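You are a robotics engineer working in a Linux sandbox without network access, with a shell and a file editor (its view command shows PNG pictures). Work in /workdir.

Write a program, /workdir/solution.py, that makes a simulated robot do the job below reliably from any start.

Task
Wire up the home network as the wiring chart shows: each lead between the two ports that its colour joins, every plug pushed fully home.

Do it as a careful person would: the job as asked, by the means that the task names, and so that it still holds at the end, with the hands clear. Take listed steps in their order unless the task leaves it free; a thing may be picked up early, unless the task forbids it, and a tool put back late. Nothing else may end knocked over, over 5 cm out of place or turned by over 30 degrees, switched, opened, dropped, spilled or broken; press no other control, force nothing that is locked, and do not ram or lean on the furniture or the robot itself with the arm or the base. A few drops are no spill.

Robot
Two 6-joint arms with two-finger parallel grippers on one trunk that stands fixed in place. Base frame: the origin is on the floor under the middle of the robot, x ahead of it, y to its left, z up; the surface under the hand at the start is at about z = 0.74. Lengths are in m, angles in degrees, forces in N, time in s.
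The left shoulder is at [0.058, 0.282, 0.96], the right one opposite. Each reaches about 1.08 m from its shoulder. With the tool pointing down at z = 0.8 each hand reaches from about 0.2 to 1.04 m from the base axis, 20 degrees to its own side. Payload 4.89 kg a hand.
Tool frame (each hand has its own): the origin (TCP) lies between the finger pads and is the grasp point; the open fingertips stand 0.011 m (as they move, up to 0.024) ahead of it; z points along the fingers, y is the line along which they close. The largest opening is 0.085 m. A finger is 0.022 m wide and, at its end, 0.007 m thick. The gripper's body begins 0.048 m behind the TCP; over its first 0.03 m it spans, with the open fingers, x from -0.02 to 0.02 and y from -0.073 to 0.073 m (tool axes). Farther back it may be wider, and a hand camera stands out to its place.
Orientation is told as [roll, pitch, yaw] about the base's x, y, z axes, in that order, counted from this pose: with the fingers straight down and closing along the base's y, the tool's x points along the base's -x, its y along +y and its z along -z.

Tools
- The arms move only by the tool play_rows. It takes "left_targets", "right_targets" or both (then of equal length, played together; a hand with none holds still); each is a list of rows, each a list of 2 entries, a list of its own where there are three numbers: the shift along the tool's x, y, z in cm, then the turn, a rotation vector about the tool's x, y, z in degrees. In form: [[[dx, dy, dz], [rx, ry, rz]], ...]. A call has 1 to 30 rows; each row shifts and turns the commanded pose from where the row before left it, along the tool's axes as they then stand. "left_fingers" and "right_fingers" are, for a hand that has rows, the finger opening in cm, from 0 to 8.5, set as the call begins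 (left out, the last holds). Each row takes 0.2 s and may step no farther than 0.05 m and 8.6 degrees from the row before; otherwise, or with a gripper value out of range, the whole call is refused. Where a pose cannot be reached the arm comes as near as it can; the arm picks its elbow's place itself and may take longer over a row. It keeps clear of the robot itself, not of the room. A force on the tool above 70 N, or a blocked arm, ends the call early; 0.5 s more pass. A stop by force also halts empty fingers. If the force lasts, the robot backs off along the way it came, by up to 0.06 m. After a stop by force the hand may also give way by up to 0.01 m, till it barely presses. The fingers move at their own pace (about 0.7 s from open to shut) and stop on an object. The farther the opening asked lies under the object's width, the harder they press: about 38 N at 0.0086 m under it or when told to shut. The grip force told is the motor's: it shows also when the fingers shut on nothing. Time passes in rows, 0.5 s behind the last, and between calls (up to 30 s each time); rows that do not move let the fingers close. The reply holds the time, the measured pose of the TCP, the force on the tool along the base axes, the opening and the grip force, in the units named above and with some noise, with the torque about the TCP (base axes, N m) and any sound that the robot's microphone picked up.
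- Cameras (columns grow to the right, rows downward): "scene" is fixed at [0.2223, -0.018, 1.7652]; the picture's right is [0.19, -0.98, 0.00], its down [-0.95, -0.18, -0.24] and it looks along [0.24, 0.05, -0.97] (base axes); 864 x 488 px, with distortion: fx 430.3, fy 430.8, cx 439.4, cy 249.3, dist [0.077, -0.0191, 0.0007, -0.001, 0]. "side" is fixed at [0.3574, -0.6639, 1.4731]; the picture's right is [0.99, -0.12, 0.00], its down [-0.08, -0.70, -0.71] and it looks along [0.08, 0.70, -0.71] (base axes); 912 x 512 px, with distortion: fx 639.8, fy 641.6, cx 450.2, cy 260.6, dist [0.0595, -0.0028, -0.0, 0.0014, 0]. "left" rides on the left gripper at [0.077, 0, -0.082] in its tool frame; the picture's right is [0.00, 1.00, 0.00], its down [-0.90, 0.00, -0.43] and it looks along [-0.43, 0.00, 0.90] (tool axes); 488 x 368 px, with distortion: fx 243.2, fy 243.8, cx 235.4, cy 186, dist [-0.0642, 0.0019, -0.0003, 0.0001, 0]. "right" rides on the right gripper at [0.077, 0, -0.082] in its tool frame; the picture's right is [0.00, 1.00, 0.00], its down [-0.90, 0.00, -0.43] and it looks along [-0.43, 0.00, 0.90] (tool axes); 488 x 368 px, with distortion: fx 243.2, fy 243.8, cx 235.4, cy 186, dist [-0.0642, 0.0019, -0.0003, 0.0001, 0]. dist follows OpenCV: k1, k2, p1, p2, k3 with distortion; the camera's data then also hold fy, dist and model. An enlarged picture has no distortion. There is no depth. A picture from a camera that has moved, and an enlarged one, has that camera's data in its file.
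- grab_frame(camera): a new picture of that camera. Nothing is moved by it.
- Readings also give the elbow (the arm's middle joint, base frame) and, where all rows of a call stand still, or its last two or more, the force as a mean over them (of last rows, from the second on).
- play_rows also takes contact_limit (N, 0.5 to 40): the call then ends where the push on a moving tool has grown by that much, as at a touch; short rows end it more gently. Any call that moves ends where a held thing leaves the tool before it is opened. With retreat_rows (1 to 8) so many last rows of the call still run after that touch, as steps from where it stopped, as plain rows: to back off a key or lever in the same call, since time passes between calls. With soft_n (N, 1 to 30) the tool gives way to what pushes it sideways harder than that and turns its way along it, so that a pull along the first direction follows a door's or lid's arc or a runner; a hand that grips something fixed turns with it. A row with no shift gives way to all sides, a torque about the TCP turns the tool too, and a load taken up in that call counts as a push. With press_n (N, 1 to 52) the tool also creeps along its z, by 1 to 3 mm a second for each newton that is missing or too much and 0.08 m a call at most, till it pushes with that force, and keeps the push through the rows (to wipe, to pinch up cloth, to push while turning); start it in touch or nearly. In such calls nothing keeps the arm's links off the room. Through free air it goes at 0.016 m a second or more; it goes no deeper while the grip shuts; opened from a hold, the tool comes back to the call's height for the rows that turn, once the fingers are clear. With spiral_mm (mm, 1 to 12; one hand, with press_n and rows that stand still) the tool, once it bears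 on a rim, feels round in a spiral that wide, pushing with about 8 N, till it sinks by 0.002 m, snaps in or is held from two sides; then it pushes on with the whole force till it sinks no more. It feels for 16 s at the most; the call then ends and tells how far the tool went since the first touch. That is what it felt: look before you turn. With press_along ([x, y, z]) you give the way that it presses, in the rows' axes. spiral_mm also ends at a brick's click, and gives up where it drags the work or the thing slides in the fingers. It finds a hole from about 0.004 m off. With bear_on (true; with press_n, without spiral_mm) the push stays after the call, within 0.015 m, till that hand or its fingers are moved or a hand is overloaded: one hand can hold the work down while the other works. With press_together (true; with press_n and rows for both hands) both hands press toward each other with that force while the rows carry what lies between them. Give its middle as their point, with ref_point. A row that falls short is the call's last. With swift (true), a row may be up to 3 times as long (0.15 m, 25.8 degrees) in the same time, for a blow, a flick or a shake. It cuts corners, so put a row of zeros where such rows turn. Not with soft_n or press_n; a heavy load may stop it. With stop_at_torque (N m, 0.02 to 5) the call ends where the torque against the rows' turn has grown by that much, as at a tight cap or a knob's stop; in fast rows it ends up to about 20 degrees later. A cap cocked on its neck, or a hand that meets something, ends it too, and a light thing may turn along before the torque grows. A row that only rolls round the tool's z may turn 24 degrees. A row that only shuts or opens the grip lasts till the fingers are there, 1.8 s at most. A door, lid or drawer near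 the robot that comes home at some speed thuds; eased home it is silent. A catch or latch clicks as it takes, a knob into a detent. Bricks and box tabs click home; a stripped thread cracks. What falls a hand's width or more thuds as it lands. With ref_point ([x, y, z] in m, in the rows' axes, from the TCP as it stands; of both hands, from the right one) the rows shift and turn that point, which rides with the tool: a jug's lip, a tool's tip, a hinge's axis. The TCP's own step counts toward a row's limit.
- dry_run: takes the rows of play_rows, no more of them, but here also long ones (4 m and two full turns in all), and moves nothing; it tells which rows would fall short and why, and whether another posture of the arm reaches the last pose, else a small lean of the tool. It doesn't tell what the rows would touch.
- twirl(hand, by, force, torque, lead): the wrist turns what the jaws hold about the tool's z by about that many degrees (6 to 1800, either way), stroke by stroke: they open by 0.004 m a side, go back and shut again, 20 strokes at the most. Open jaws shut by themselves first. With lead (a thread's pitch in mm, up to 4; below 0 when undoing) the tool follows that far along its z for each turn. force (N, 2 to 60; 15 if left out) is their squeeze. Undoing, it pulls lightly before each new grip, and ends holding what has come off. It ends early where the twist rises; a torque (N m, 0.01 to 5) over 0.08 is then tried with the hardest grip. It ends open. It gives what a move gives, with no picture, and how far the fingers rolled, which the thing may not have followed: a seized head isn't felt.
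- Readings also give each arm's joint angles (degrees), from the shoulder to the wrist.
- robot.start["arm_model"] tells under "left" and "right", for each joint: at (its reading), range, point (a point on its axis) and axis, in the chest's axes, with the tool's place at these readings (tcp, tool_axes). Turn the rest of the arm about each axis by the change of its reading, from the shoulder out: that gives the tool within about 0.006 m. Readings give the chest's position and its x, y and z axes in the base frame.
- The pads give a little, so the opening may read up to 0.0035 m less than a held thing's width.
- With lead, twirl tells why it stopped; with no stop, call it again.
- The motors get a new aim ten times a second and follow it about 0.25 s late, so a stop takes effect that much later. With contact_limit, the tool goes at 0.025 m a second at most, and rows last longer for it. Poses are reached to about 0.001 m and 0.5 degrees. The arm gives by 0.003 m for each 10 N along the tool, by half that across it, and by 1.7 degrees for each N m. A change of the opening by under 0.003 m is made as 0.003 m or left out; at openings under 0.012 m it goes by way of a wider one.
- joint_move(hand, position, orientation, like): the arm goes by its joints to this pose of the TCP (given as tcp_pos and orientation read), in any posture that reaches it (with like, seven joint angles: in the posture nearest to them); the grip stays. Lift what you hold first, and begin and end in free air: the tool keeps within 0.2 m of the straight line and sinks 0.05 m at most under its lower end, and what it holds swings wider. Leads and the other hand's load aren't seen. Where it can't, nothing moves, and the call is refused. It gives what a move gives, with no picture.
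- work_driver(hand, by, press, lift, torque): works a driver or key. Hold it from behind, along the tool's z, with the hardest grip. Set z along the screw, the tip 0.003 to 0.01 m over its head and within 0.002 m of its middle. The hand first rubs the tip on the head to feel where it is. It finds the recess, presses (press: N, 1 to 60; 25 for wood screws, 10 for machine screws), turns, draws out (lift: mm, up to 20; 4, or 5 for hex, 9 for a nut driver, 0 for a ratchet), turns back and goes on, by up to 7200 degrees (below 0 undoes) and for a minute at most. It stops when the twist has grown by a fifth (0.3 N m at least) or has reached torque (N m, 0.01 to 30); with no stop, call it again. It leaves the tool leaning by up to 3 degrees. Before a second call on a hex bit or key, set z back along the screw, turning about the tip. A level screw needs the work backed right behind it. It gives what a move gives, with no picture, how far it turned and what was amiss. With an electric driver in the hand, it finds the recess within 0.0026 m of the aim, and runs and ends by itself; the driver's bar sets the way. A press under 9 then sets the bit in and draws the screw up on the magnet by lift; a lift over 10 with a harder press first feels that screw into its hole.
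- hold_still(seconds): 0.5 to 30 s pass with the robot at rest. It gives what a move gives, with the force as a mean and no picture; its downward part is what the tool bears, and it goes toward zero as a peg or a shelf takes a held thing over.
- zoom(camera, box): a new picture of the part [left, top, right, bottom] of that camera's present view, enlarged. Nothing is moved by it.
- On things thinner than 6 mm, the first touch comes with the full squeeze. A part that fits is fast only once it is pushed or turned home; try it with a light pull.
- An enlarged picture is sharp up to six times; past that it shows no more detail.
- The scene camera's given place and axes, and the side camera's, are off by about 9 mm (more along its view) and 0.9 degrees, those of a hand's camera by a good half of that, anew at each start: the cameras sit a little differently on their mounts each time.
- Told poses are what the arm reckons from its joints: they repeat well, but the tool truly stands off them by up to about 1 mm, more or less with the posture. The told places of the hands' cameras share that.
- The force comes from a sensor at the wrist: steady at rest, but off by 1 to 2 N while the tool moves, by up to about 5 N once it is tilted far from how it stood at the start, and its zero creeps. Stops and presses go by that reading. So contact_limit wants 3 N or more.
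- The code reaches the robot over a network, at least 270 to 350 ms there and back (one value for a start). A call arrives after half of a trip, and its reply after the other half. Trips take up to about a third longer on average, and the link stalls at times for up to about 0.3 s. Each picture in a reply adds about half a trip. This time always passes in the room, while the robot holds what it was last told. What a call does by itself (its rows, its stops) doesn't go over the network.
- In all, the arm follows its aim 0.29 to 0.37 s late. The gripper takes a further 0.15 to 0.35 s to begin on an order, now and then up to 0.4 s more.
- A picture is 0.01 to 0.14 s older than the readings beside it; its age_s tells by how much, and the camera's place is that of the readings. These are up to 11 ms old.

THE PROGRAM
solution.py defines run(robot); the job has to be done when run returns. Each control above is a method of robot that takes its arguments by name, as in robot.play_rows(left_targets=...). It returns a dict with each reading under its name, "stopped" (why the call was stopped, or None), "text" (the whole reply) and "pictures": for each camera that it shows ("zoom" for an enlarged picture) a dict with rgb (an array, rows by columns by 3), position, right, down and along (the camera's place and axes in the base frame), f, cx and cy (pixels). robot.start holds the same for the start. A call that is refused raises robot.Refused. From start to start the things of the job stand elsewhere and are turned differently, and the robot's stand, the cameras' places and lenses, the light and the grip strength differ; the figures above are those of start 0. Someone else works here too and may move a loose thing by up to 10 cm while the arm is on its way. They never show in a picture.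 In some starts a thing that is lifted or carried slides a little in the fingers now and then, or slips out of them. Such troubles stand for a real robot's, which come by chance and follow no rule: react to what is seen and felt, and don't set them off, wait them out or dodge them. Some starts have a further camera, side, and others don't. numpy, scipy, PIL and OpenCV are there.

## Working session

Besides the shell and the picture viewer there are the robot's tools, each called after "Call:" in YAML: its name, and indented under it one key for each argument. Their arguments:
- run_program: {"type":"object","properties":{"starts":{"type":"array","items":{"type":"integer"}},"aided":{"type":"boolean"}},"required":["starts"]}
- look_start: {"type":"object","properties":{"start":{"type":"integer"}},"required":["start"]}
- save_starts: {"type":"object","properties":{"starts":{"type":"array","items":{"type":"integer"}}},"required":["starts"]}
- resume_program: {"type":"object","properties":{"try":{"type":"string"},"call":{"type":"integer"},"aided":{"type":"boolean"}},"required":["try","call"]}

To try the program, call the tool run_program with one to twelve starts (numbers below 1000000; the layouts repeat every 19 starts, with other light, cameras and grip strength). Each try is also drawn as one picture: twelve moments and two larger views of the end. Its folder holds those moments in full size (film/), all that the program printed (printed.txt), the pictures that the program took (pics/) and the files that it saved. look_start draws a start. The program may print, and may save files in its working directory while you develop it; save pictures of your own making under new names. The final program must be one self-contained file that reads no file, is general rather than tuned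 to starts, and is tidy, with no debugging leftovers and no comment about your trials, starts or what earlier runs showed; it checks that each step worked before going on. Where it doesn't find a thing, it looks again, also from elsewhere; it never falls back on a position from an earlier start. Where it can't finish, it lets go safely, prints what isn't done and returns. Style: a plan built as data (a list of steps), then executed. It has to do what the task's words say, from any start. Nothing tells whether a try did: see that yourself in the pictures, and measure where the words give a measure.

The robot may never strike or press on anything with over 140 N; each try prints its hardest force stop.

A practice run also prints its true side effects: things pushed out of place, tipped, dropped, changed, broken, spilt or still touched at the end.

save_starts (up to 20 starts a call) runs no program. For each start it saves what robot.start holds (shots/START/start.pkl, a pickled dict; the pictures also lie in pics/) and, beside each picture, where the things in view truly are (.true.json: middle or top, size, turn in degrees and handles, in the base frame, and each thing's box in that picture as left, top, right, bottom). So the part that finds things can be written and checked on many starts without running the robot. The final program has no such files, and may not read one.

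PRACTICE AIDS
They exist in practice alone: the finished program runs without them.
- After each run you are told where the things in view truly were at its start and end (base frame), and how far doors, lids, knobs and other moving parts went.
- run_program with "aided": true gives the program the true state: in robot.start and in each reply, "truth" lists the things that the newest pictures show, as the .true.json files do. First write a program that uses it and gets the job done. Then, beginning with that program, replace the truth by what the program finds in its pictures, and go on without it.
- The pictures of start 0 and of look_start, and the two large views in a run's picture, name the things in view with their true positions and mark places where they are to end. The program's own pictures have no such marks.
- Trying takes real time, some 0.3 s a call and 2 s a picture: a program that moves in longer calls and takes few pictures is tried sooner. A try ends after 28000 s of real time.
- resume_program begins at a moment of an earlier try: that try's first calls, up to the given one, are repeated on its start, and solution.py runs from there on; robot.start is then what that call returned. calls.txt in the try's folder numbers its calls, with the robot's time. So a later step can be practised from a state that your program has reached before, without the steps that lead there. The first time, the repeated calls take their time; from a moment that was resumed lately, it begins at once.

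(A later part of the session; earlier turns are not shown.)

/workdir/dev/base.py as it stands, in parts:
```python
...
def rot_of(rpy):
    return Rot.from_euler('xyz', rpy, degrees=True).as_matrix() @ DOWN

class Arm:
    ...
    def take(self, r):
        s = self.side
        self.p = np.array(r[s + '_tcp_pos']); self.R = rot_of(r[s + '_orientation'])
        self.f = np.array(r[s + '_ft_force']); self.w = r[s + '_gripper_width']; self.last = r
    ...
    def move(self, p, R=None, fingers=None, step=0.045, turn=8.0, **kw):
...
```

View /workdir/runs/002_start0/film.png

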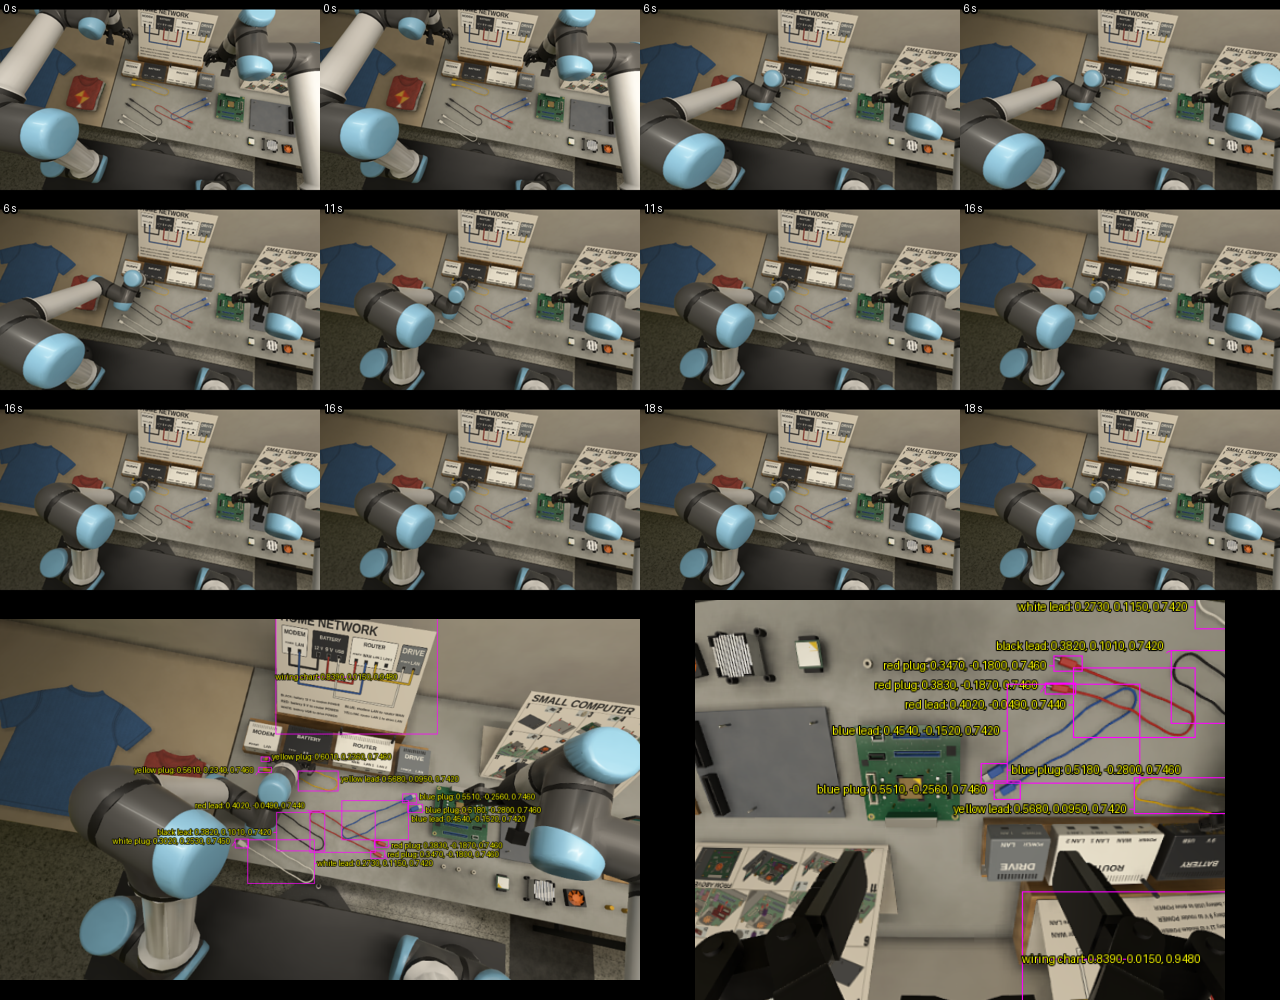

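```bash
cd /workdir; ls runs runs/002_start0 runs/002_start0/*/; head -c 3500 runs/002_start0/printed.txt; cat runs/002_start0/calls.txt | cut -c1-200
```

```text
runs:
002_start0

runs/002_start0:
calls.txt
film
film.png
log.pkl
pics
printed.txt
solution.py

runs/002_start0/film/:
00_0s.png
01_0s.png
02_6s.png
03_6s.png
04_6s.png
05_11s.png
06_11s.png
07_16s.png
08_16s.png
09_16s.png
10_18s.png
11_18s.png

runs/002_start0/pics/:
000_left.json
000_left.png
000_right.json
000_right.png
000_scene.json
000_scene.png
000_side.json
000_side.png
003_left.json
003_left.png
004_zoom.json
004_zoom.png
005_zoom.json
005_zoom.png
007_zoom.json
007_zoom.png
009_left.json
009_left.png
010_zoom.json
010_zoom.png
013_left.json
013_left.png
014_zoom.json
014_zoom.png
016_left.json
016_left.png
017_zoom.json
017_zoom.png
020_left.json
020_left.png
021_zoom.json
021_zoom.png
/workdir/runs/002_start0 ['.link', 'solution.py', 'printed.txt', 'pics'] True 2
['Refused', 'start']
t: 1.9
left_tcp_pos: [0.684, 0.2757, 1.0524]
left_orientation: [0.0, 0.0, 0.0]
left_ft_force: [-0.3, 0.2, 0.0]
left_wrist_torque: [-0.03, -0.05, -0.01]
left_gripper_width: 0.0852
left_finger_force: 0.1
left_joint angles: [0.9, 19.2, 0.0, 80.6, 99.8, 90.0, 0.9]
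left_elbow: [0.2002, 0.411, 1.3609]
right_tcp_pos: [0.4495, -0.3505, 1.1]
right_orientation: [0.2, -0.1, 0.1]
right_ft_force: [0.2, 0.2, 0.2]
right_wrist_torque: [-0.05, 0.05, 0.01]
right_gripper_width: 0.0852
right_finger_force: 0.0
right_joint angles: [-9.8, -16.3, 0.0, 110.1, 93.8, 89.8, -9.9]
right_elbow: [-0.0569, -0.3929, 1.368]
right joints allow a turn about the tool's z of: [180.0, -160.0]
chest position: [0.0001, -0.0001, 0.96]
chest axes: [[1.0, -0.0001, 0.0], [0.0001, 1.0, 0.0], [0.0, 0.0, 1.0]] ['stopped', 'text', 't', 'left_tcp_pos', 'left_orientation', 'left_ft_force', 'left_wrist_torque', 'left_gripper_width', 'left_finger_force', 'left_joint angles', 'left_elbow', 'right_tcp_pos', 'right_orientation', 'right_ft_force', 'right_wrist_torque', 'right_gripper_width', 'right_finger_force', 'right_joint angles', 'right_elbow', "right joints allow a turn about the tool's z of", 'chest position', 'chest axes', 'truth', 'pictures'] [] 1.4834659099578857
t: 4.1
left_tcp_pos: [0.5599, 0.1499, 0.8598]
left_orientation: [0.2, -19.9, 0.2]
left_ft_force: [-0.6, 0.1, -0.4]
left_wrist_torque: [0.01, -0.09, -0.05]
left_gripper_width: 0.0852
left_finger_force: 0.1
left_joint angles: [17.4, 19.3, 0.0, 122.1, 160.3, 96.1, 16.6]
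left_elbow: [0.192, 0.371, 1.3611]
right_tcp_pos: [0.4499, -0.3501, 1.0999]
right_orientation: [0.0, 0.1, 0.1]
right_ft_force: [0.8, 0.1, -0.1]
right_wrist_torque: [-0.01, 0.12, 0.0]
right_gripper_width: 0.0852
right_finger_force: 0.2
right_joint angles: [-9.6, -16.2, 0.0, 110.0, 93.7, 90.0, -9.7]
right_elbow: [-0.0549, -0.393, 1.3679]
left joints allow a turn about the tool's z of: [190.0, -150.0]
chest position: [0.0001, -0.0001, 0.96]
chest axes: [[1.0, 0.0, 0.0], [0.0, 1.0, 0.0], [0.0, 0.0, 1.0]] 3.029646635055542
taken ['stopped', 'text', 'taken', 'truth', 'pictures'] 3.9411814212799072
1.95 times; it has an f, cx and cy of its own {'position': array([0.4605, 0.1487, 0.9108]), 'right': array([-0.0011,  1.    ,  0.003 ]), 'down': array([ 0.7035, -0.0013,  0.7107]), 'along': array([ 0.7107,  0.0029, -0.7035]), 'f': 473.2, 'cx': 226.2, 'cy': 190.1, 'age_s': 0.09, 'rgb': (372, 488, 3)} 4.6640305519104
0.88 times; it has an f, cx and cy of its own {'position': array([0.4605, 0.1487, 0.9108]), 'right': array([-0.0011,  1.    ,  0.0031]), 'down': array([ 0.7035, -0.0014,  0.7107]), 'along': array([ 0.7107,  0.003 , -0.7035]), 'f': 212.9, 'cx': 233.5, 'cy': 188.0, 'age_s': 0.088, 'rgb': (372, 488, 3)} 5.414350748062134
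0.92 times; it has an f, cx and cy of its own {'position': array([0.4605, 0.1487, 0.9108]), 'right': array([-0.0011,  1.    ,  0.0031]), 'down': array([ 0.7035, -0.0014,  0.7107]), 'along': array([ 0.7107,  0.0029, -0.7035]), 'f': 223.1, 'cx': 233.8, 'cy': 197.2, 'age_s': 0.097, 'rgb': (372, 488, 3)} 6.529170513153076
[0.5924, 0.1895, 0.8125] [-0.1, -35.8, -0.1] [13.2, 31.7, 0.0, 129.2, 196.1, 97.5, 10.8] stopped in row 3 (left hand): the force on the tool passed its limit at 88 N (the readings are from after the stop); the commanded pose is now the measured one
[0.5946, 0.1381, 0.8052] [0.2, -39.0, -0.5] [20.0, 36.0, 0.0, 125.2, 198.5, 102.3, 15.3] 1 1.9 s play_rows
2 4.1 s play_rows
3 4.4 s grab_frame
4 5.0 s zoom
5 5.5 s zoom
6 6.0 s zoom
7 7.9 s play_rows
8 8.3 s grab_frame
9 8.8 s zoom
10 11.0 s play_rows
11 11.3 s grab_frame
12 11.9 s zoom
13 13.7 s play_rows
14 14.0 s grab_frame
15 14.6 s zoom
16 16.4 s play_rows
17 16.7 s grab_frame
18 17.3 s zoom
```

```bash
cd /workdir; python3 -c "
import cv2,numpy as np
d='runs/002_start0/pics/'
ims=[cv2.resize(cv2.imread(d+n+'.png'),(732,552),interpolation=cv2.INTER_CUBIC)[::-1,::-1] for n in ['003_left','004_zoom','009_left','013_left']]
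cv2.imwrite('view/a.png',np.vstack([np.hstack(ims[:2]),np.hstack(ims[2:])]))
"; cat runs/002_start0/pics/009_left.json
```

```text
{"position": [0.4832, 0.1893, 0.8334], "right": [0.0031, 1.0, -0.0006], "down": [0.4797, -0.001, 0.8774], "along": [0.8774, -0.003, -0.4797], "f": 243.2, "cx": 235.4, "cy": 186.0, "fy": 243.8, "dist": [-0.0642, 0.0019, -0.0003, 0.0001, 0], "model": "radial", "age_s": 0.077}
```

View /workdir/view/a.png

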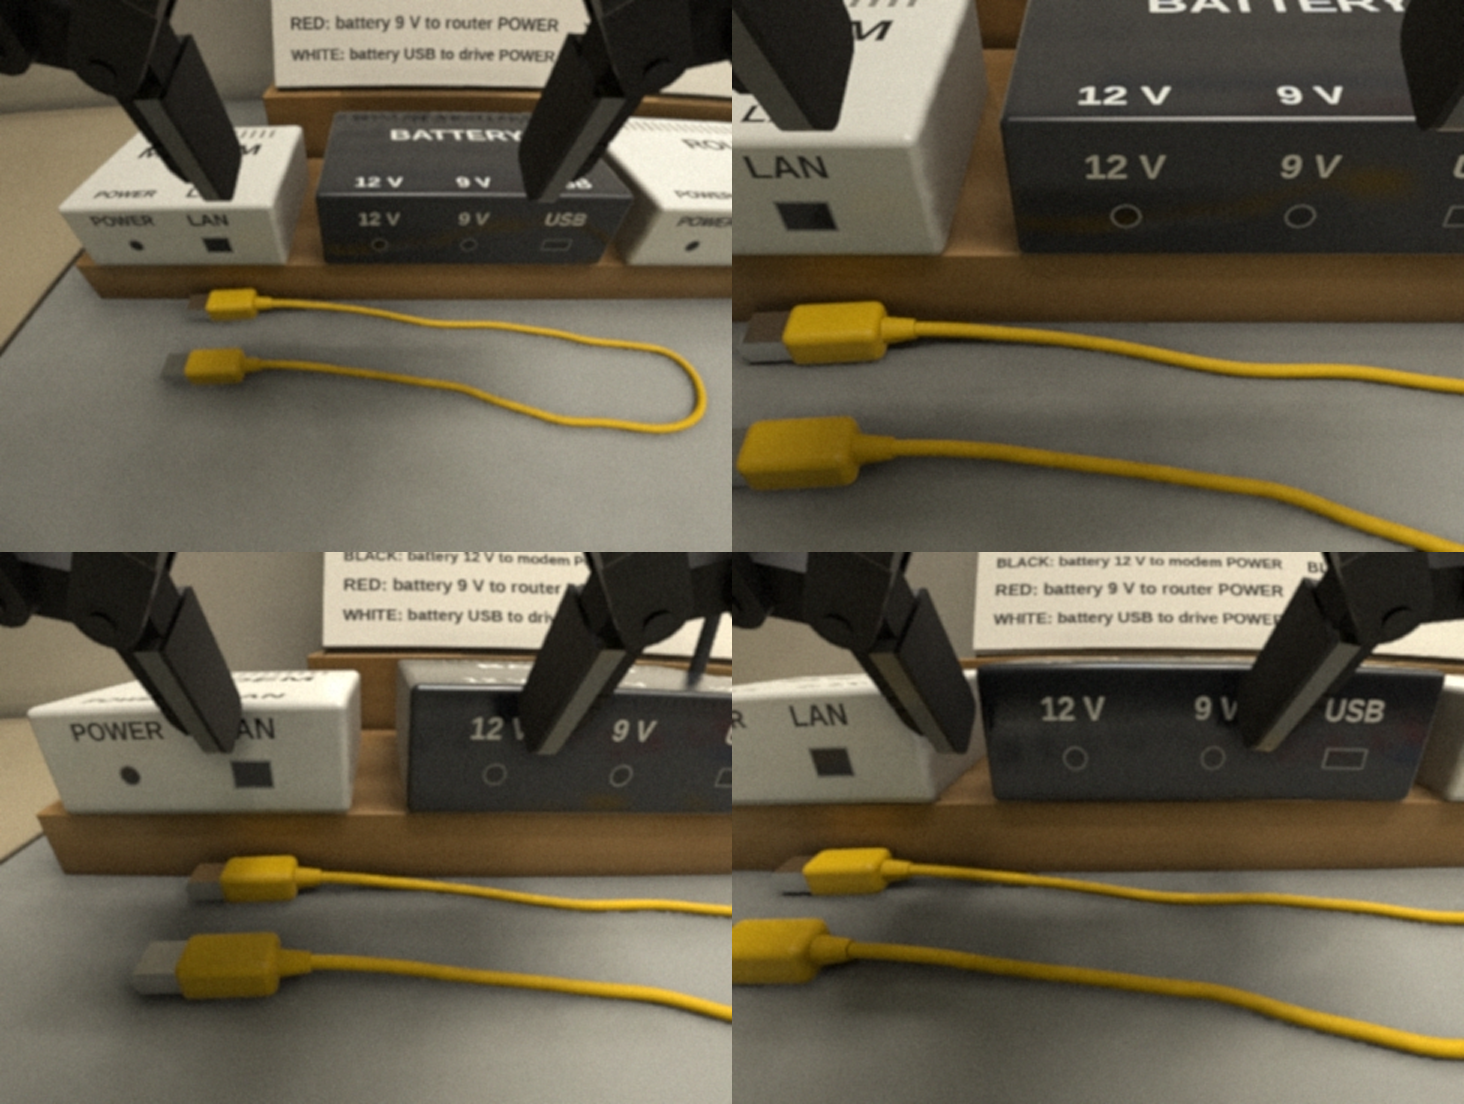

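```bash
cd /workdir; cat >> dev/base.py <<'EOF'

CAM_T = np.array([0.077, 0.0, -0.082])
_a = math.radians(25.5)
CAM_R = np.array([[0, 1, 0], [-math.cos(_a), 0, -math.sin(_a)], [-math.sin(_a), 0, math.cos(_a)]]).T

def view_pose(target, dist, tilt, yaw, off=0.0):
    """tilt: angle of the line of sight from the vertical, yaw: its heading"""
    R = rot_of([0, -(tilt + off - 25.5), yaw])
    t, y = math.radians(tilt), math.radians(yaw)
    d = np.array([math.sin(t) * math.cos(y), math.sin(t) * math.sin(y), -math.cos(t)])
    return np.array(target) - d * dist - R @ CAM_T, R

def zoom_at(robot, arm, target, mag):
    c = (arm.R @ CAM_R).T @ (np.array(target) - arm.p - arm.R @ CAM_T)
    u, v = 235.4 + 243.2 * c[0] / c[2], 186 + 243.8 * c[1] / c[2]
    w, h = 244 / mag, 184 / mag
    u = min(max(u, w), 488 - w); v = min(max(v, h), 368 - h)
    r = robot.zoom(camera=arm.side, box=[int(u - w), int(v - h), int(u + w), int(v + h)])
    return r['pictures']['zoom']
EOF
cat dev/base.py > solution.py; cat >> solution.py <<'EOF'

def run(robot):
    L, Rr = Arm(robot, 'left'), Arm(robot, 'right')
    log = []
    def settle(A):
        r = robot.hold_still(seconds=0.5); A.take(r)
    def shot(A, tag, target, mag):
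        pic = zoom_at(robot, A, target, mag)
        log.append(dict(tag=tag, side=A.side, p=A.p, R=A.R, pic=pic, w=A.w))
    r = Rr.move([0.45, -0.45, 1.1], rot_of([0,0,0]))
    L.move([0.5,0.2,1.0], rot_of([0,0,0]))
    ys = [0.25,0.13,0.0,-0.08,-0.19]
    for tilt, yaw, dist in ((55,0,0.22),(30,0,0.25),(55,-35,0.24),(55,30,0.24)):
        for y in ys:
            tg = [0.62, y, 0.785]
            p, R = view_pose(tg, dist, tilt, yaw)
            r = L.move(p, R); settle(L)
            print(tilt, yaw, y, L.p.round(4), (L.p-p).round(4), r['stopped'])
            if r['stopped']: return
            shot(L, ('rack',tilt,yaw,y), tg, 2.5)
        ys = ys[::-1]
    pickle.dump(log, open('log.pkl','wb'))
    L.move([0.45,0.2,0.95], rot_of([0,0,0]))
    for name, tg in (('yel',[0.561,0.236,0.746]),('bla',[0.42,0.237,0.746]),('usb',[0.302,0.253,0.746]),('whi',[0.34,0.239,0.746])):
        for tilt, yaw in ((0,0),(35,0),(45,-60),(45,-100)):
            p, R = view_pose(tg, 0.17, tilt, yaw, off=0)
            r = L.move(p, R); settle(L)
            print(name, tilt, yaw, L.p.round(4), (L.p-p).round(4), r['stopped'])
            if r['stopped']: break
            shot(L, (name,tilt,yaw), tg, 5)
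    pickle.dump(log, open('log.pkl','wb'))
EOF
python3 - <<'EOF'
exec(open('/workdir/dev/base.py').read())
for tilt, yaw, dist in ((55,0,0.22),(30,0,0.25),(55,-35,0.24),(55,30,0.24)):
    print(view_pose([0.62,0,0.785],dist,tilt,yaw)[0])
for tilt, yaw in ((0,0),(35,0),(45,-60),(45,-100)):
    print(view_pose([0.561,0.236,0.746],0.17,tilt,yaw)[0])
EOF
```

```text
[0.54718267 0.         0.87773426]
[0.57819628 0.         0.92580048]
[0.54693133 0.05116323 0.88920579]
[ 0.54275021 -0.04460019  0.88920579]
[0.59519716 0.236      0.80883865]
[0.5529699  0.236      0.81708909]
[0.5508737  0.25353926 0.81461468]
[0.56451683 0.25594491 0.81461468]
```

```bash
cd /workdir; sed -i 's/view_pose(tg, 0.17, tilt/view_pose(tg, 0.21 if name=="yel" else 0.17, tilt/' solution.py
```

```text
(no output)
```

Call:
run_program:
  starts: [0]
  aided: true

```text
start 0: the program ran to its end; ended at 149 s after 111 calls; force stops 0; side effects: none; picture: runs/003_start0/film.png
truly, at the start (base frame, m): black lead middle [0.382, 0.101, 0.742]; black plug middle [0.42, 0.237, 0.746], turned -24.0 degrees; black plug middle [0.456, 0.221, 0.746], turned -24.0 degrees; red lead middle [0.402, -0.049, 0.744]; red plug middle [0.347, -0.18, 0.746], turned 163.0 degrees; red plug middle [0.383, -0.187, 0.746], turned 170.0 degrees; white lead middle [0.273, 0.115, 0.742]; white plug middle [0.302, 0.253, 0.745], turned -20.0 degrees; white plug middle [0.34, 0.239, 0.746], turned -20.0 degrees; blue lead middle [0.454, -0.152, 0.742]; blue plug middle [0.518, -0.28, 0.746], turned -146.0 degrees; blue plug middle [0.551, -0.256, 0.746], turned -146.0 degrees; yellow lead middle [0.568, 0.095, 0.742]; yellow plug middle [0.561, 0.234, 0.746], turned 4.0 degrees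; yellow plug middle [0.601, 0.236, 0.746], turned 4.0 degrees; wiring chart middle [0.839, 0.015, 0.948], turned -90.0 degrees
truly, at the end (base frame, m): black lead middle [0.382, 0.101, 0.742]; black plug middle [0.42, 0.237, 0.746], turned -24.0 degrees; black plug middle [0.456, 0.221, 0.746], turned -24.0 degrees; red lead middle [0.402, -0.049, 0.744]; red plug middle [0.347, -0.18, 0.746], turned 163.0 degrees; red plug middle [0.383, -0.187, 0.746], turned 170.0 degrees; white lead middle [0.273, 0.115, 0.742]; white plug middle [0.302, 0.253, 0.745], turned -20.0 degrees; white plug middle [0.34, 0.239, 0.746], turned -20.0 degrees; blue lead middle [0.454, -0.152, 0.742]; blue plug middle [0.518, -0.28, 0.746], turned -146.0 degrees; blue plug middle [0.551, -0.256, 0.746], turned -146.0 degrees; yellow lead middle [0.568, 0.095, 0.742]; yellow plug middle [0.561, 0.234, 0.746], turned 4.0 degrees; yellow plug middle [0.601, 0.236, 0.746], turned 4.0 degrees; folded white t-shirt middle [0.45, 0.505, 0.771], turned -89.0 degrees
55 0 0.25 [0.547  0.2497 0.8772] [-0.0002 -0.0003 -0.0005] None
55 0 0.13 [0.5471 0.1298 0.8774] [-0.0001 -0.0002 -0.0003] None
55 0 0.0 [5.470e-01 1.000e-04 8.774e-01] [-0.0002  0.0001 -0.0003] None
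55 0 -0.08 [ 0.5469 -0.0801  0.8774] [-0.0003 -0.0001 -0.0003] None
55 0 -0.19 [ 0.5468 -0.1898  0.8779] [-0.0004  0.0002  0.0002] None
30 0 -0.19 [ 0.578  -0.1901  0.9257] [-0.0002 -0.0001 -0.0001] None
30 0 -0.08 [ 0.5777 -0.08    0.9256] [-0.0005  0.     -0.0002] None
30 0 0.0 [ 0.578  -0.      0.9256] [-0.0002 -0.     -0.0002] None
30 0 0.13 [0.5777 0.1301 0.9252] [-0.0005  0.0001 -0.0006] None
30 0 0.25 [0.5781 0.2495 0.9256] [-0.0001 -0.0005 -0.0002] None
55 -35 0.25 [0.5465 0.3007 0.8896] [-0.0004 -0.0005  0.0004] None
55 -35 0.13 [0.5466 0.1806 0.8892] [-0.0003 -0.0006 -0.    ] None
55 -35 0.0 [0.5472 0.0515 0.8895] [0.0003 0.0003 0.0003] None
55 -35 -0.08 [ 0.5471 -0.0286  0.8895] [0.0002 0.0002 0.0003] None
55 -35 -0.19 [ 0.547  -0.1383  0.889 ] [ 0.0001  0.0005 -0.0002] None
55 30 -0.19 [ 0.5426 -0.234   0.8892] [-0.0002  0.0006 -0.    ] None
55 30 -0.08 [ 0.5428 -0.1249  0.8895] [ 0.     -0.0003  0.0003] None
55 30 0.0 [ 0.5425 -0.0454  0.8893] [-0.0003 -0.0008  0.0001] None
55 30 0.13 [0.543  0.0846 0.8889] [ 0.0002 -0.0008 -0.0003] None
55 30 0.25 [0.5424 0.2044 0.889 ] [-0.0004 -0.001  -0.0002] None
yel 0 0 [0.5947 0.2351 0.8485] [-0.0005 -0.0009 -0.0003] None
yel 35 0 [0.5295 0.2353 0.8497] [-0.0005 -0.0007 -0.0002] None
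yel 45 -60 [0.5367 0.2773 0.843 ] [-0.     -0.0007  0.0001] None
yel 45 -100 [0.5691 0.2829 0.8431] [-0.0003 -0.0009  0.0002] None
bla 0 0 [0.4538 0.2354 0.8095] [-0.0004 -0.0016  0.0007] None
bla 35 0 [0.412  0.2358 0.8171] [ 0.     -0.0012  0.    ] None
bla 45 -60 [0.41   0.2533 0.8151] [ 0.0001 -0.0012  0.0005] None
bla 45 -100 [0.4236 0.2556 0.815 ] [ 0.0001 -0.0013  0.0004] None
usb 0 0 [0.3359 0.2516 0.8098] [-0.0003 -0.0014  0.001 ] None
usb 35 0 [0.2951 0.2514 0.8177] [ 0.0011 -0.0016  0.0006] None
usb 45 -60 [0.2951 0.2514 0.8177] [ 0.0032 -0.0191  0.0031] None
usb 45 -100 [0.295  0.2514 0.8177] [-0.0105 -0.0215  0.0031] None
whi 0 0 [0.3155 0.3247 0.8076] [-0.0587  0.0857 -0.0012] None
whi 35 0 [0.3242 0.2834 0.8147] [-0.0078  0.0444 -0.0024] None
whi 45 -60 [0.3068 0.2785 0.8147] [-0.0231  0.022   0.0001] None
whi 45 -100 [0.3035 0.2872 0.8157] [-0.04    0.0283  0.0011] None
```

```bash
cd /workdir; python3 -c "
import cv2,numpy as np,pickle
log=pickle.load(open('runs/003_start0/log.pkl','rb'))
def mont(items,n,name):
    ims=[np.ascontiguousarray(e['pic']['rgb'][::-1,::-1,::-1]) for e in items]
    while len(ims)%n: ims.append(ims[0]*0)
    cv2.imwrite(name,np.vstack([np.hstack(ims[i:i+n]) for i in range(0,len(ims),n)]))
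mont(log[:6],3,'view/a.png')
mont(log[20:32],4,'view/b.png')
"
```

```text
(no output)
```

View /workdir/view/a.png

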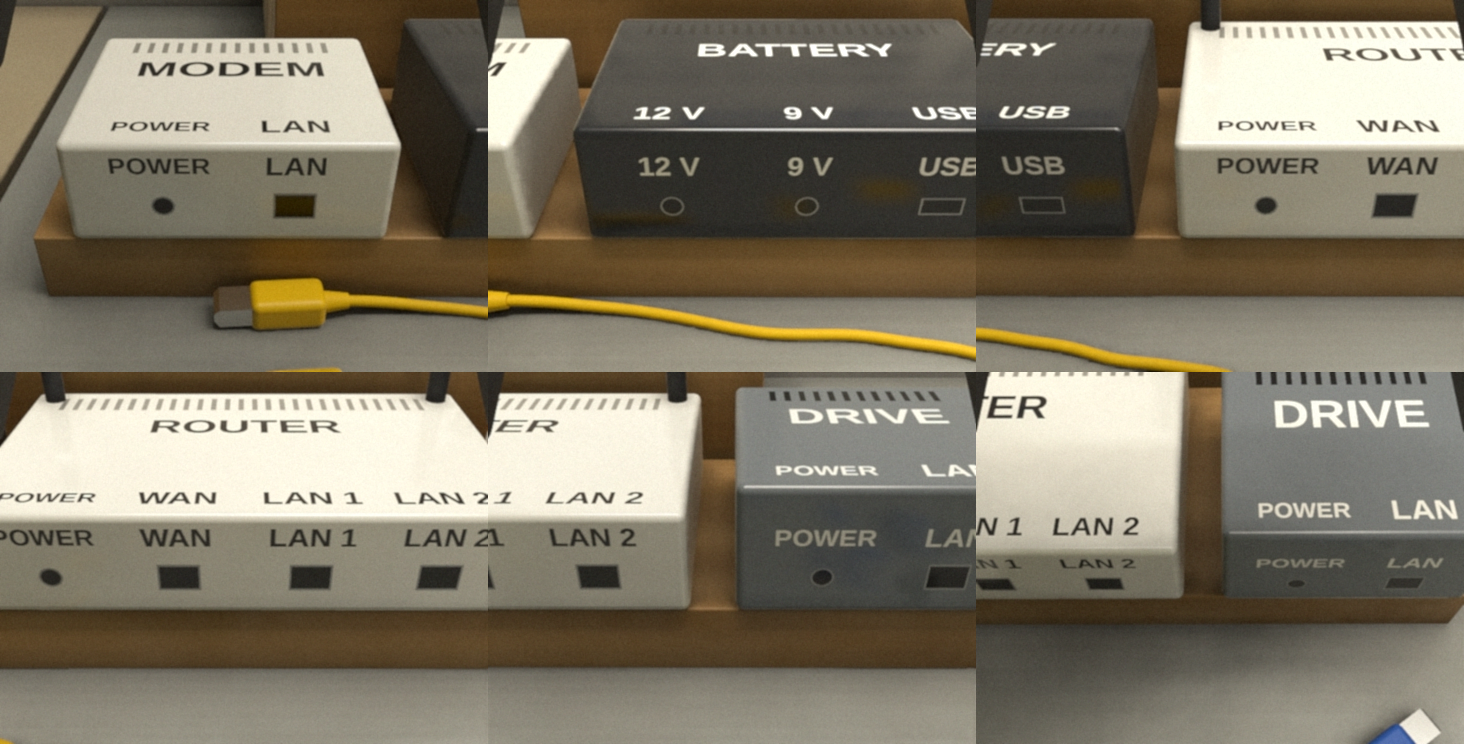

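View /workdir/view/b.png

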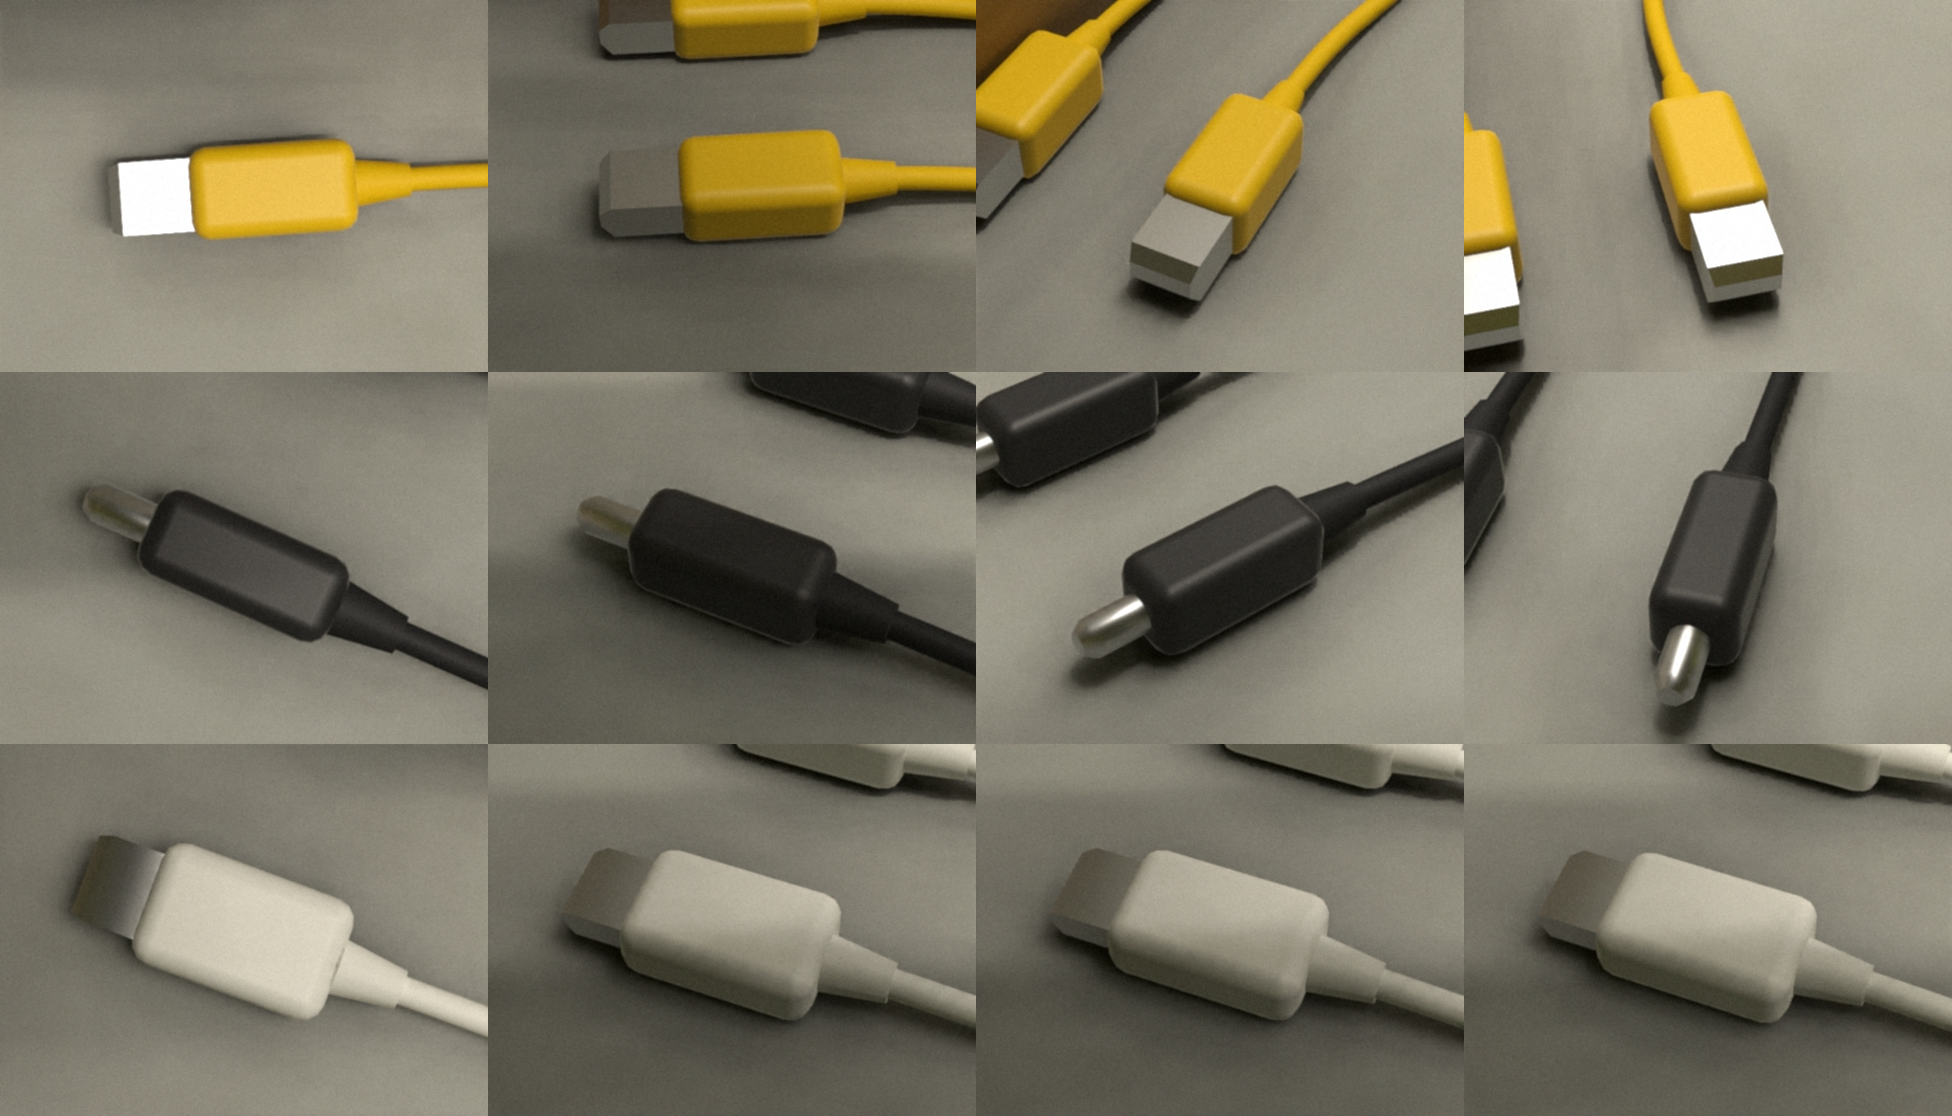

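```bash
cd /workdir; cat > dev/ba0.py <<'EOF'
exec(open('/workdir/dev/base.py').read())
from scipy.optimize import least_squares
np.set_printoptions(precision=4,suppress=True,linewidth=150)
log=pickle.load(open('runs/003_start0/log.pkl','rb'))
for e in log[:20:4]+log[20:32:4]:
    p=e['pic']; Rc=np.array([p['right'],p['down'],p['along']]).T
    print(e['R'].T@(p['position']-e['p']), np.degrees(Rot.from_matrix((e['R']@CAM_R).T@Rc).as_rotvec()),p['f'],p['cx'],p['cy'])
log=log[:20]
def cam(e):
    p=e['pic']; Rc=np.array([p['right'],p['down'],p['along']]).T
    Rc=Rot.from_matrix(Rc).as_matrix()
    return p['position'],Rc,p['f'],p['cx'],p['cy']
# rectify on the plane x=X0
S=0.00025
def rect(e,X0,yaw=0,d=np.zeros(6),y0=0.32,y1=-0.28,z1=0.82,z0=0.735):
    c,Rc,f,cx,cy=cam(e); c=c+Rc@d[:3]; Rc=Rc@Rot.from_rotvec(d[3:]).as_matrix()
    ys=np.arange(y0,y1,-S); zs=np.arange(z1,z0,-S)
    Y,Z=np.meshgrid(ys,zs); P=np.stack([X0-np.sin(yaw)*Y,Y*np.cos(yaw),Z],-1)
    q=(P-c)@Rc
    u=(cx+f*q[...,0]/q[...,2]).astype('f4'); v=(cy+f*q[...,1]/q[...,2]).astype('f4')
    return cv2.remap(e['pic']['rgb'],u,v,cv2.INTER_CUBIC),(u>1)&(u<486)&(v>1)&(v<370)&(q[...,2]>0),u,v
if __name__=='__main__':
    sift=cv2.SIFT_create(contrastThreshold=0.02)
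    F=[]
    for e in log:
        im,m,u,v=rect(e,0.622)
        k,de=sift.detectAndCompute(cv2.cvtColor(im,cv2.COLOR_RGB2GRAY),cv2.erode(m.astype('u1'),np.ones((9,9),'u1')))
        xy=np.array([q.pt for q in k],'f4')
        uv=np.stack([cv2.remap(a,xy[:,:1],xy[:,1:],cv2.INTER_LINEAR)[:,0] for a in (u,v)],1)
        F.append((xy,uv,de))
    M=[]
    bf=cv2.BFMatcher()
    for i in range(20):
        for j in range(i):
            ms=[a for a,b in bf.knnMatch(F[i][2],F[j][2],k=2) if a.distance<0.6*b.distance and np.linalg.norm(F[i][0][a.queryIdx]-F[j][0][a.trainIdx])<60 and 60<F[i][0][a.queryIdx][1]<230]
            for a in ms: M.append((i,j,*F[i][1][a.queryIdx],*F[j][1][a.trainIdx]))
    M=np.array(M); print(M.shape)
    C=[cam(e) for e in log]
    cs=np.array([c[0] for c in C]); Rs=np.array([c[1] for c in C]); K=np.array([c[2:] for c in C])
    def rays(idx,uv,d):
        r=np.c_[(uv-K[idx,1:])/K[idx,:1],np.ones(len(idx))]
        r=np.einsum('nij,nj->ni',Rs[idx],r@Rot.from_rotvec(d[3:6]).as_matrix().T)
        return cs[idx]+Rs[idx]@d[:3],r
    def res(x):
        out=[]
        n=np.array([np.cos(x[7]),np.sin(x[7]),0])
        for k in (0,1):
            o,r=rays(M[:,k].astype(int),M[:,2+2*k:4+2*k],x)
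            t=(x[6]*n[0]-o@n)/(r@n); out.append(o+r*t[:,None])
        return ((out[0]-out[1])[:,1:]*1000).ravel()
    s=least_squares(res,[0,0,0,0,0,0,0.622,0],loss='cauchy',f_scale=0.3,x_scale=0.001)
    print(s.x[:3]*1000,np.degrees(s.x[3:6]),s.x[6],np.degrees(s.x[7]),np.median(abs(s.fun)))
    J=s.jac; print(np.sqrt(np.diag(np.linalg.inv(J.T@J)))*0.3*1000)
    np.save('dev/cal0.npy',s.x)
    acc=0;w=0
    for e in log[:5]+log[10:]:
        im,m,u,v=rect(e,s.x[6],s.x[7],s.x[:6]); acc=acc+im*m[...,None].astype(float); w=w+m[...,None]
    mos=(acc/np.maximum(w,1)).astype('u1')
    np.save('dev/mos0.npy',mos)
    cv2.imwrite('view/a.png',np.vstack([mos[:,:1200],mos[:,1200:2400]])[...,::-1])
EOF
python3 dev/ba0.py
```

```text
[ 0.0764 -0.0006 -0.0813] [0.0254 0.0279 0.0993] 598.4 243.7 184.8
[ 0.0765 -0.0009 -0.0812] [-0.0238  0.0265  0.116 ] 598.4 243.7 186.0
[ 0.0767 -0.0009 -0.0815] [-0.08    0.0418  0.1044] 598.4 246.2 184.8
[ 0.0764 -0.0005 -0.0808] [0.0143 0.0351 0.1032] 595.3 247.5 187.3
[ 0.0769 -0.0004 -0.0812] [-0.0855 -0.0922  0.106 ] 598.4 243.7 187.3
[ 0.0761 -0.0007 -0.0821] [0.0114 0.0946 0.0778] 1218.2 238.4 186.1
[ 0.0765 -0.0007 -0.0815] [-0.0772  0.0918  0.0853] 1219.4 233.3 185.9
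[ 0.0765 -0.0008 -0.0813] [-0.0859  0.0688  0.0917] 1206.4 236.0 185.9
(1295, 6)
[0.7522 1.8635 8.3387] [ 0.055   0.2764 -0.1228] 0.6086812926840842 0.018172944319662206 0.15837871640024537
[0.1191 0.1499 0.0997 0.3799 0.5264 0.1692 0.0252 0.1464]
```

View /workdir/view/a.png

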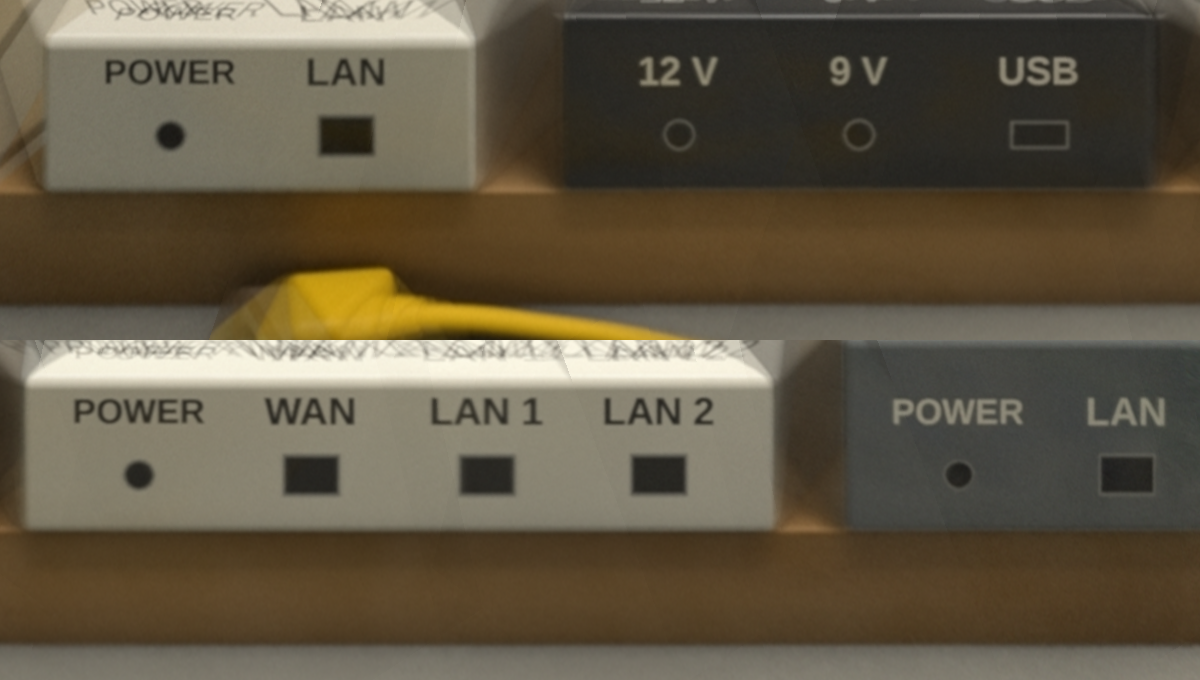

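```bash
cd /workdir; cat dev/base.py > solution.py; cat >> solution.py <<'EOF'

np.set_printoptions(precision=4,suppress=True,linewidth=150)
def run(robot):
    L, Rr = Arm(robot, 'left'), Arm(robot, 'right')
    log = []
    def st(A, tag, r):
        print(tag, A.p, r[A.side+'_orientation'], 'f', A.f, 'tq', r[A.side+'_wrist_torque'], 'w', A.w, r[A.side+'_finger_force'], r['stopped'], [l for l in r['text'].split('\n') if not l.startswith(('left','right','t:','chest'))])
    def shot(A, tag, target, mag):
        pic = zoom_at(robot, A, target, mag)
        log.append(dict(tag=tag, side=A.side, p=A.p, R=A.R, pic=pic, w=A.w))
        pickle.dump(log, open('log.pkl','wb'))
    def truth(name):
        r = robot.grab_frame(camera='left')
        print('   ', [(t['name'], t['centre'], t.get('yaw'), t.get('tilt')) for t in r['truth'] if name in t['name'] and 'plug' in t['name']])
    r = Rr.move([0.45, -0.3, 1.1], rot_of([0,0,0]))
    for name, c, yaw, port, tip, op in (('yellow',[0.561,0.234], 94, -0.1018, 0.013, 3.0), ('black',[0.456,0.221], 66, 0.1503, 0.010, 2.8)):
        d = np.array([math.cos(math.radians(yaw)), math.sin(math.radians(yaw)), 0])
        total = 0.036 + tip
        front = np.array(c + [0]) + d * (total / 2 - tip)
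        g = front - d * 0.015
        R = rot_of([0, 0, yaw])
        st(L, 'hover', L.move(g + [0,0,0.88], R, fingers=op))
        st(L, 'low', L.move(g + [0,0,0.775], R))
        shot(L, 'low', g + [0,0,0.746], 3)
        st(L, 'touch', L.move(g + [0,0,0.755], R, contact_limit=5, step=0.002))
        z = L.p[2]
        st(L, 'up', L.move(g + [0,0,z + 0.0015], R))
        st(L, 'shut', L.move(L.cp, R, fingers=0))
        r = robot.hold_still(seconds=0.5); L.take(r); st(L, 'still', r)
        h = L.p[2] - 0.746
        shot(L, 'held', g + [0,0,0.746], 3)
        st(L, 'lift', L.move(g + [0,0,0.86], R, step=0.02))
        truth(name)
        R = rot_of([0,0,0])
        xf = 0.6087 - 0.015 - tip
        st(L, 'over', L.move([xf - 0.02, port, 0.86], R, step=0.02))
        st(L, 'pre', L.move([xf - 0.006, port, 0.786 + h], R, step=0.02))
        r = robot.hold_still(seconds=0.5); L.take(r); st(L, 'still', r)
        shot(L, 'pre', [0.6, port, 0.786], 3)
        truth(name)
        for i in range(14):
            st(L, 'push', L.move(L.cp + [0.002, 0, 0], R))
            if abs(L.f[0]) > 45: break
        shot(L, 'in', [0.6, port, 0.786], 3)
        truth(name)
        st(L, 'relax', L.move(L.p, R))
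        st(L, 'open', L.move(L.cp, R, fingers=op))
        r = robot.hold_still(seconds=0.5); L.take(r); st(L, 'still', r)
        st(L, 'lift', L.move(L.cp + [0,0,0.07], R))
        shot(L, 'after', [0.6, port, 0.786], 3)
        truth(name)
EOF
```

```text
(no output)
```

Call:
run_program:
  starts: [0]
  aided: true

```text
start 0: the program ran to its end; ended at 95 s after 75 calls; force stops 1, the hardest at 70 N; side effects: none; picture: runs/004_start0/film.png
truly, at the start (base frame, m): black lead middle [0.382, 0.101, 0.742]; black plug middle [0.42, 0.237, 0.746], turned -24.0 degrees; black plug middle [0.456, 0.221, 0.746], turned -24.0 degrees; red lead middle [0.402, -0.049, 0.744]; red plug middle [0.347, -0.18, 0.746], turned 163.0 degrees; red plug middle [0.383, -0.187, 0.746], turned 170.0 degrees; white lead middle [0.273, 0.115, 0.742]; white plug middle [0.302, 0.253, 0.745], turned -20.0 degrees; white plug middle [0.34, 0.239, 0.746], turned -20.0 degrees; blue lead middle [0.454, -0.152, 0.742]; blue plug middle [0.518, -0.28, 0.746], turned -146.0 degrees; blue plug middle [0.551, -0.256, 0.746], turned -146.0 degrees; yellow lead middle [0.568, 0.095, 0.742]; yellow plug middle [0.561, 0.234, 0.746], turned 4.0 degrees; yellow plug middle [0.601, 0.236, 0.746], turned 4.0 degrees; wiring chart middle [0.839, 0.015, 0.948], turned -90.0 degrees
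truly, at the end (base frame, m): black lead middle [0.436, 0.096, 0.753]; black plug middle [0.42, 0.237, 0.746], turned -24.0 degrees; black plug middle [0.595, 0.15, 0.786], turned -90.0 degrees; red lead middle [0.403, -0.049, 0.744]; red plug middle [0.347, -0.18, 0.746], turned 163.0 degrees; red plug middle [0.383, -0.187, 0.746], turned 170.0 degrees; white lead middle [0.273, 0.115, 0.742]; white plug middle [0.302, 0.253, 0.745], turned -20.0 degrees; white plug middle [0.34, 0.239, 0.746], turned -20.0 degrees; blue lead middle [0.454, -0.152, 0.742]; blue plug middle [0.518, -0.28, 0.746], turned -146.0 degrees; blue plug middle [0.551, -0.256, 0.746], turned -146.0 degrees; yellow lead middle [0.568, 0.095, 0.742]; yellow plug middle [0.561, 0.234, 0.746], turned 4.0 degrees; yellow plug middle [0.601, 0.236, 0.746], turned 4.0 degrees; wiring chart middle [0.839, 0.015, 0.948], turned -90.0 degrees
.9 None ['stops so far: 1, the hardest at 70 N']
push [0.5846 0.1501 0.805 ] [-0.1, 0.1, 0.2] f [-3.4 -0.9  1. ] tq [-0.12, -0.03, -0.04] w 0.012 38.2 None ['stops so far: 1, the hardest at 70 N']
push [0.5856 0.1504 0.805 ] [-0.1, 0.3, 0.2] f [-7.8 -1.   1.6] tq [-0.11, -0.05, -0.04] w 0.012 38.2 None ['stops so far: 1, the hardest at 70 N']
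push [0.5863 0.1503 0.8051] [-0.1, 0.5, 0.2] f [-12.   -1.    2.5] tq [-0.11, 0.03, -0.04] w 0.012 37.8 None ['stops so far: 1, the hardest at 70 N']
push [0.5876 0.1504 0.8051] [-0.1, 0.5, 0.1] f [-14.9  -0.9   5. ] tq [-0.13, 0.08, -0.04] w 0.012 37.8 None ['stops so far: 1, the hardest at 70 N']
push [0.5882 0.1504 0.8051] [-0.1, 0.7, 0.1] f [-18.6  -0.7   5.5] tq [-0.15, 0.13, -0.04] w 0.012 37.6 None ['stops so far: 1, the hardest at 70 N']
push [0.589  0.1502 0.8053] [0.0, 1.0, 0.2] f [-23.3   0.7   6.8] tq [-0.11, 0.17, 0.01] w 0.012 38.0 None ['stops so far: 1, the hardest at 70 N']
push [0.5927 0.1504 0.8051] [-0.1, 0.7, 0.2] f [-16.4  -0.3   5.4] tq [-0.09, 0.08, -0.02] w 0.012 37.8 None ['heard: snap', 'stops so far: 1, the hardest at 70 N']
push [0.5931 0.1503 0.8051] [0.0, 0.8, 0.1] f [-20.9   0.8   6.6] tq [-0.06, 0.11, -0.04] w 0.012 38.0 None ['stops so far: 1, the hardest at 70 N']
push [0.5931 0.1504 0.8051] [0.0, 0.9, 0.1] f [-28.    0.4   7.8] tq [-0.05, 0.08, -0.06] w 0.012 37.5 None ['stops so far: 1, the hardest at 70 N']
push [0.5934 0.1503 0.8052] [0.0, 1.2, 0.1] f [-33.9  -0.1   9. ] tq [-0.07, 0.2, -0.03] w 0.012 38.2 None ['stops so far: 1, the hardest at 70 N']
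push [0.5939 0.1502 0.8049] [0.1, 1.7, 0.1] f [-38.5   1.4   9.4] tq [0.0, 0.34, -0.03] w 0.012 37.7 None ['stops so far: 1, the hardest at 70 N']
    [('black plug', [0.42, 0.237, 0.746], -24.0, 90), ('black plug', [0.595, 0.15, 0.786], -90.0, 90)]
relax [0.5936 0.1504 0.8043] [-0.1, 0.4, 0.1] f [-3.5 -0.4 -0.5] tq [-0.08, 0.09, -0.09] w 0.012 37.7 None ['stops so far: 1, the hardest at 70 N']
open [0.5945 0.1507 0.8044] [0.0, -0.1, 0.1] f [-1.1  0.3  0.2] tq [-0.05, -0.17, -0.01] w 0.0281 0.0 None ['stops so far: 1, the hardest at 70 N']
still [0.5944 0.1507 0.8044] [0.0, -0.1, 0.1] f [-1.   0.2 -0.2] tq [-0.04, -0.16, -0.01] w 0.0281 0.1 None ['stops so far: 1, the hardest at 70 N']
lift [0.5944 0.1516 0.8749] [0.0, -0.2, 0.1] f [-0.5  0.2 -0.7] tq [-0.02, -0.07, -0.03] w 0.0281 0.0 None ['stops so far: 1, the hardest at 70 N']
    [('black plug', [0.42, 0.237, 0.746], -24.0, 90), ('black plug', [0.595, 0.15, 0.786], -90.0, 91)]
```

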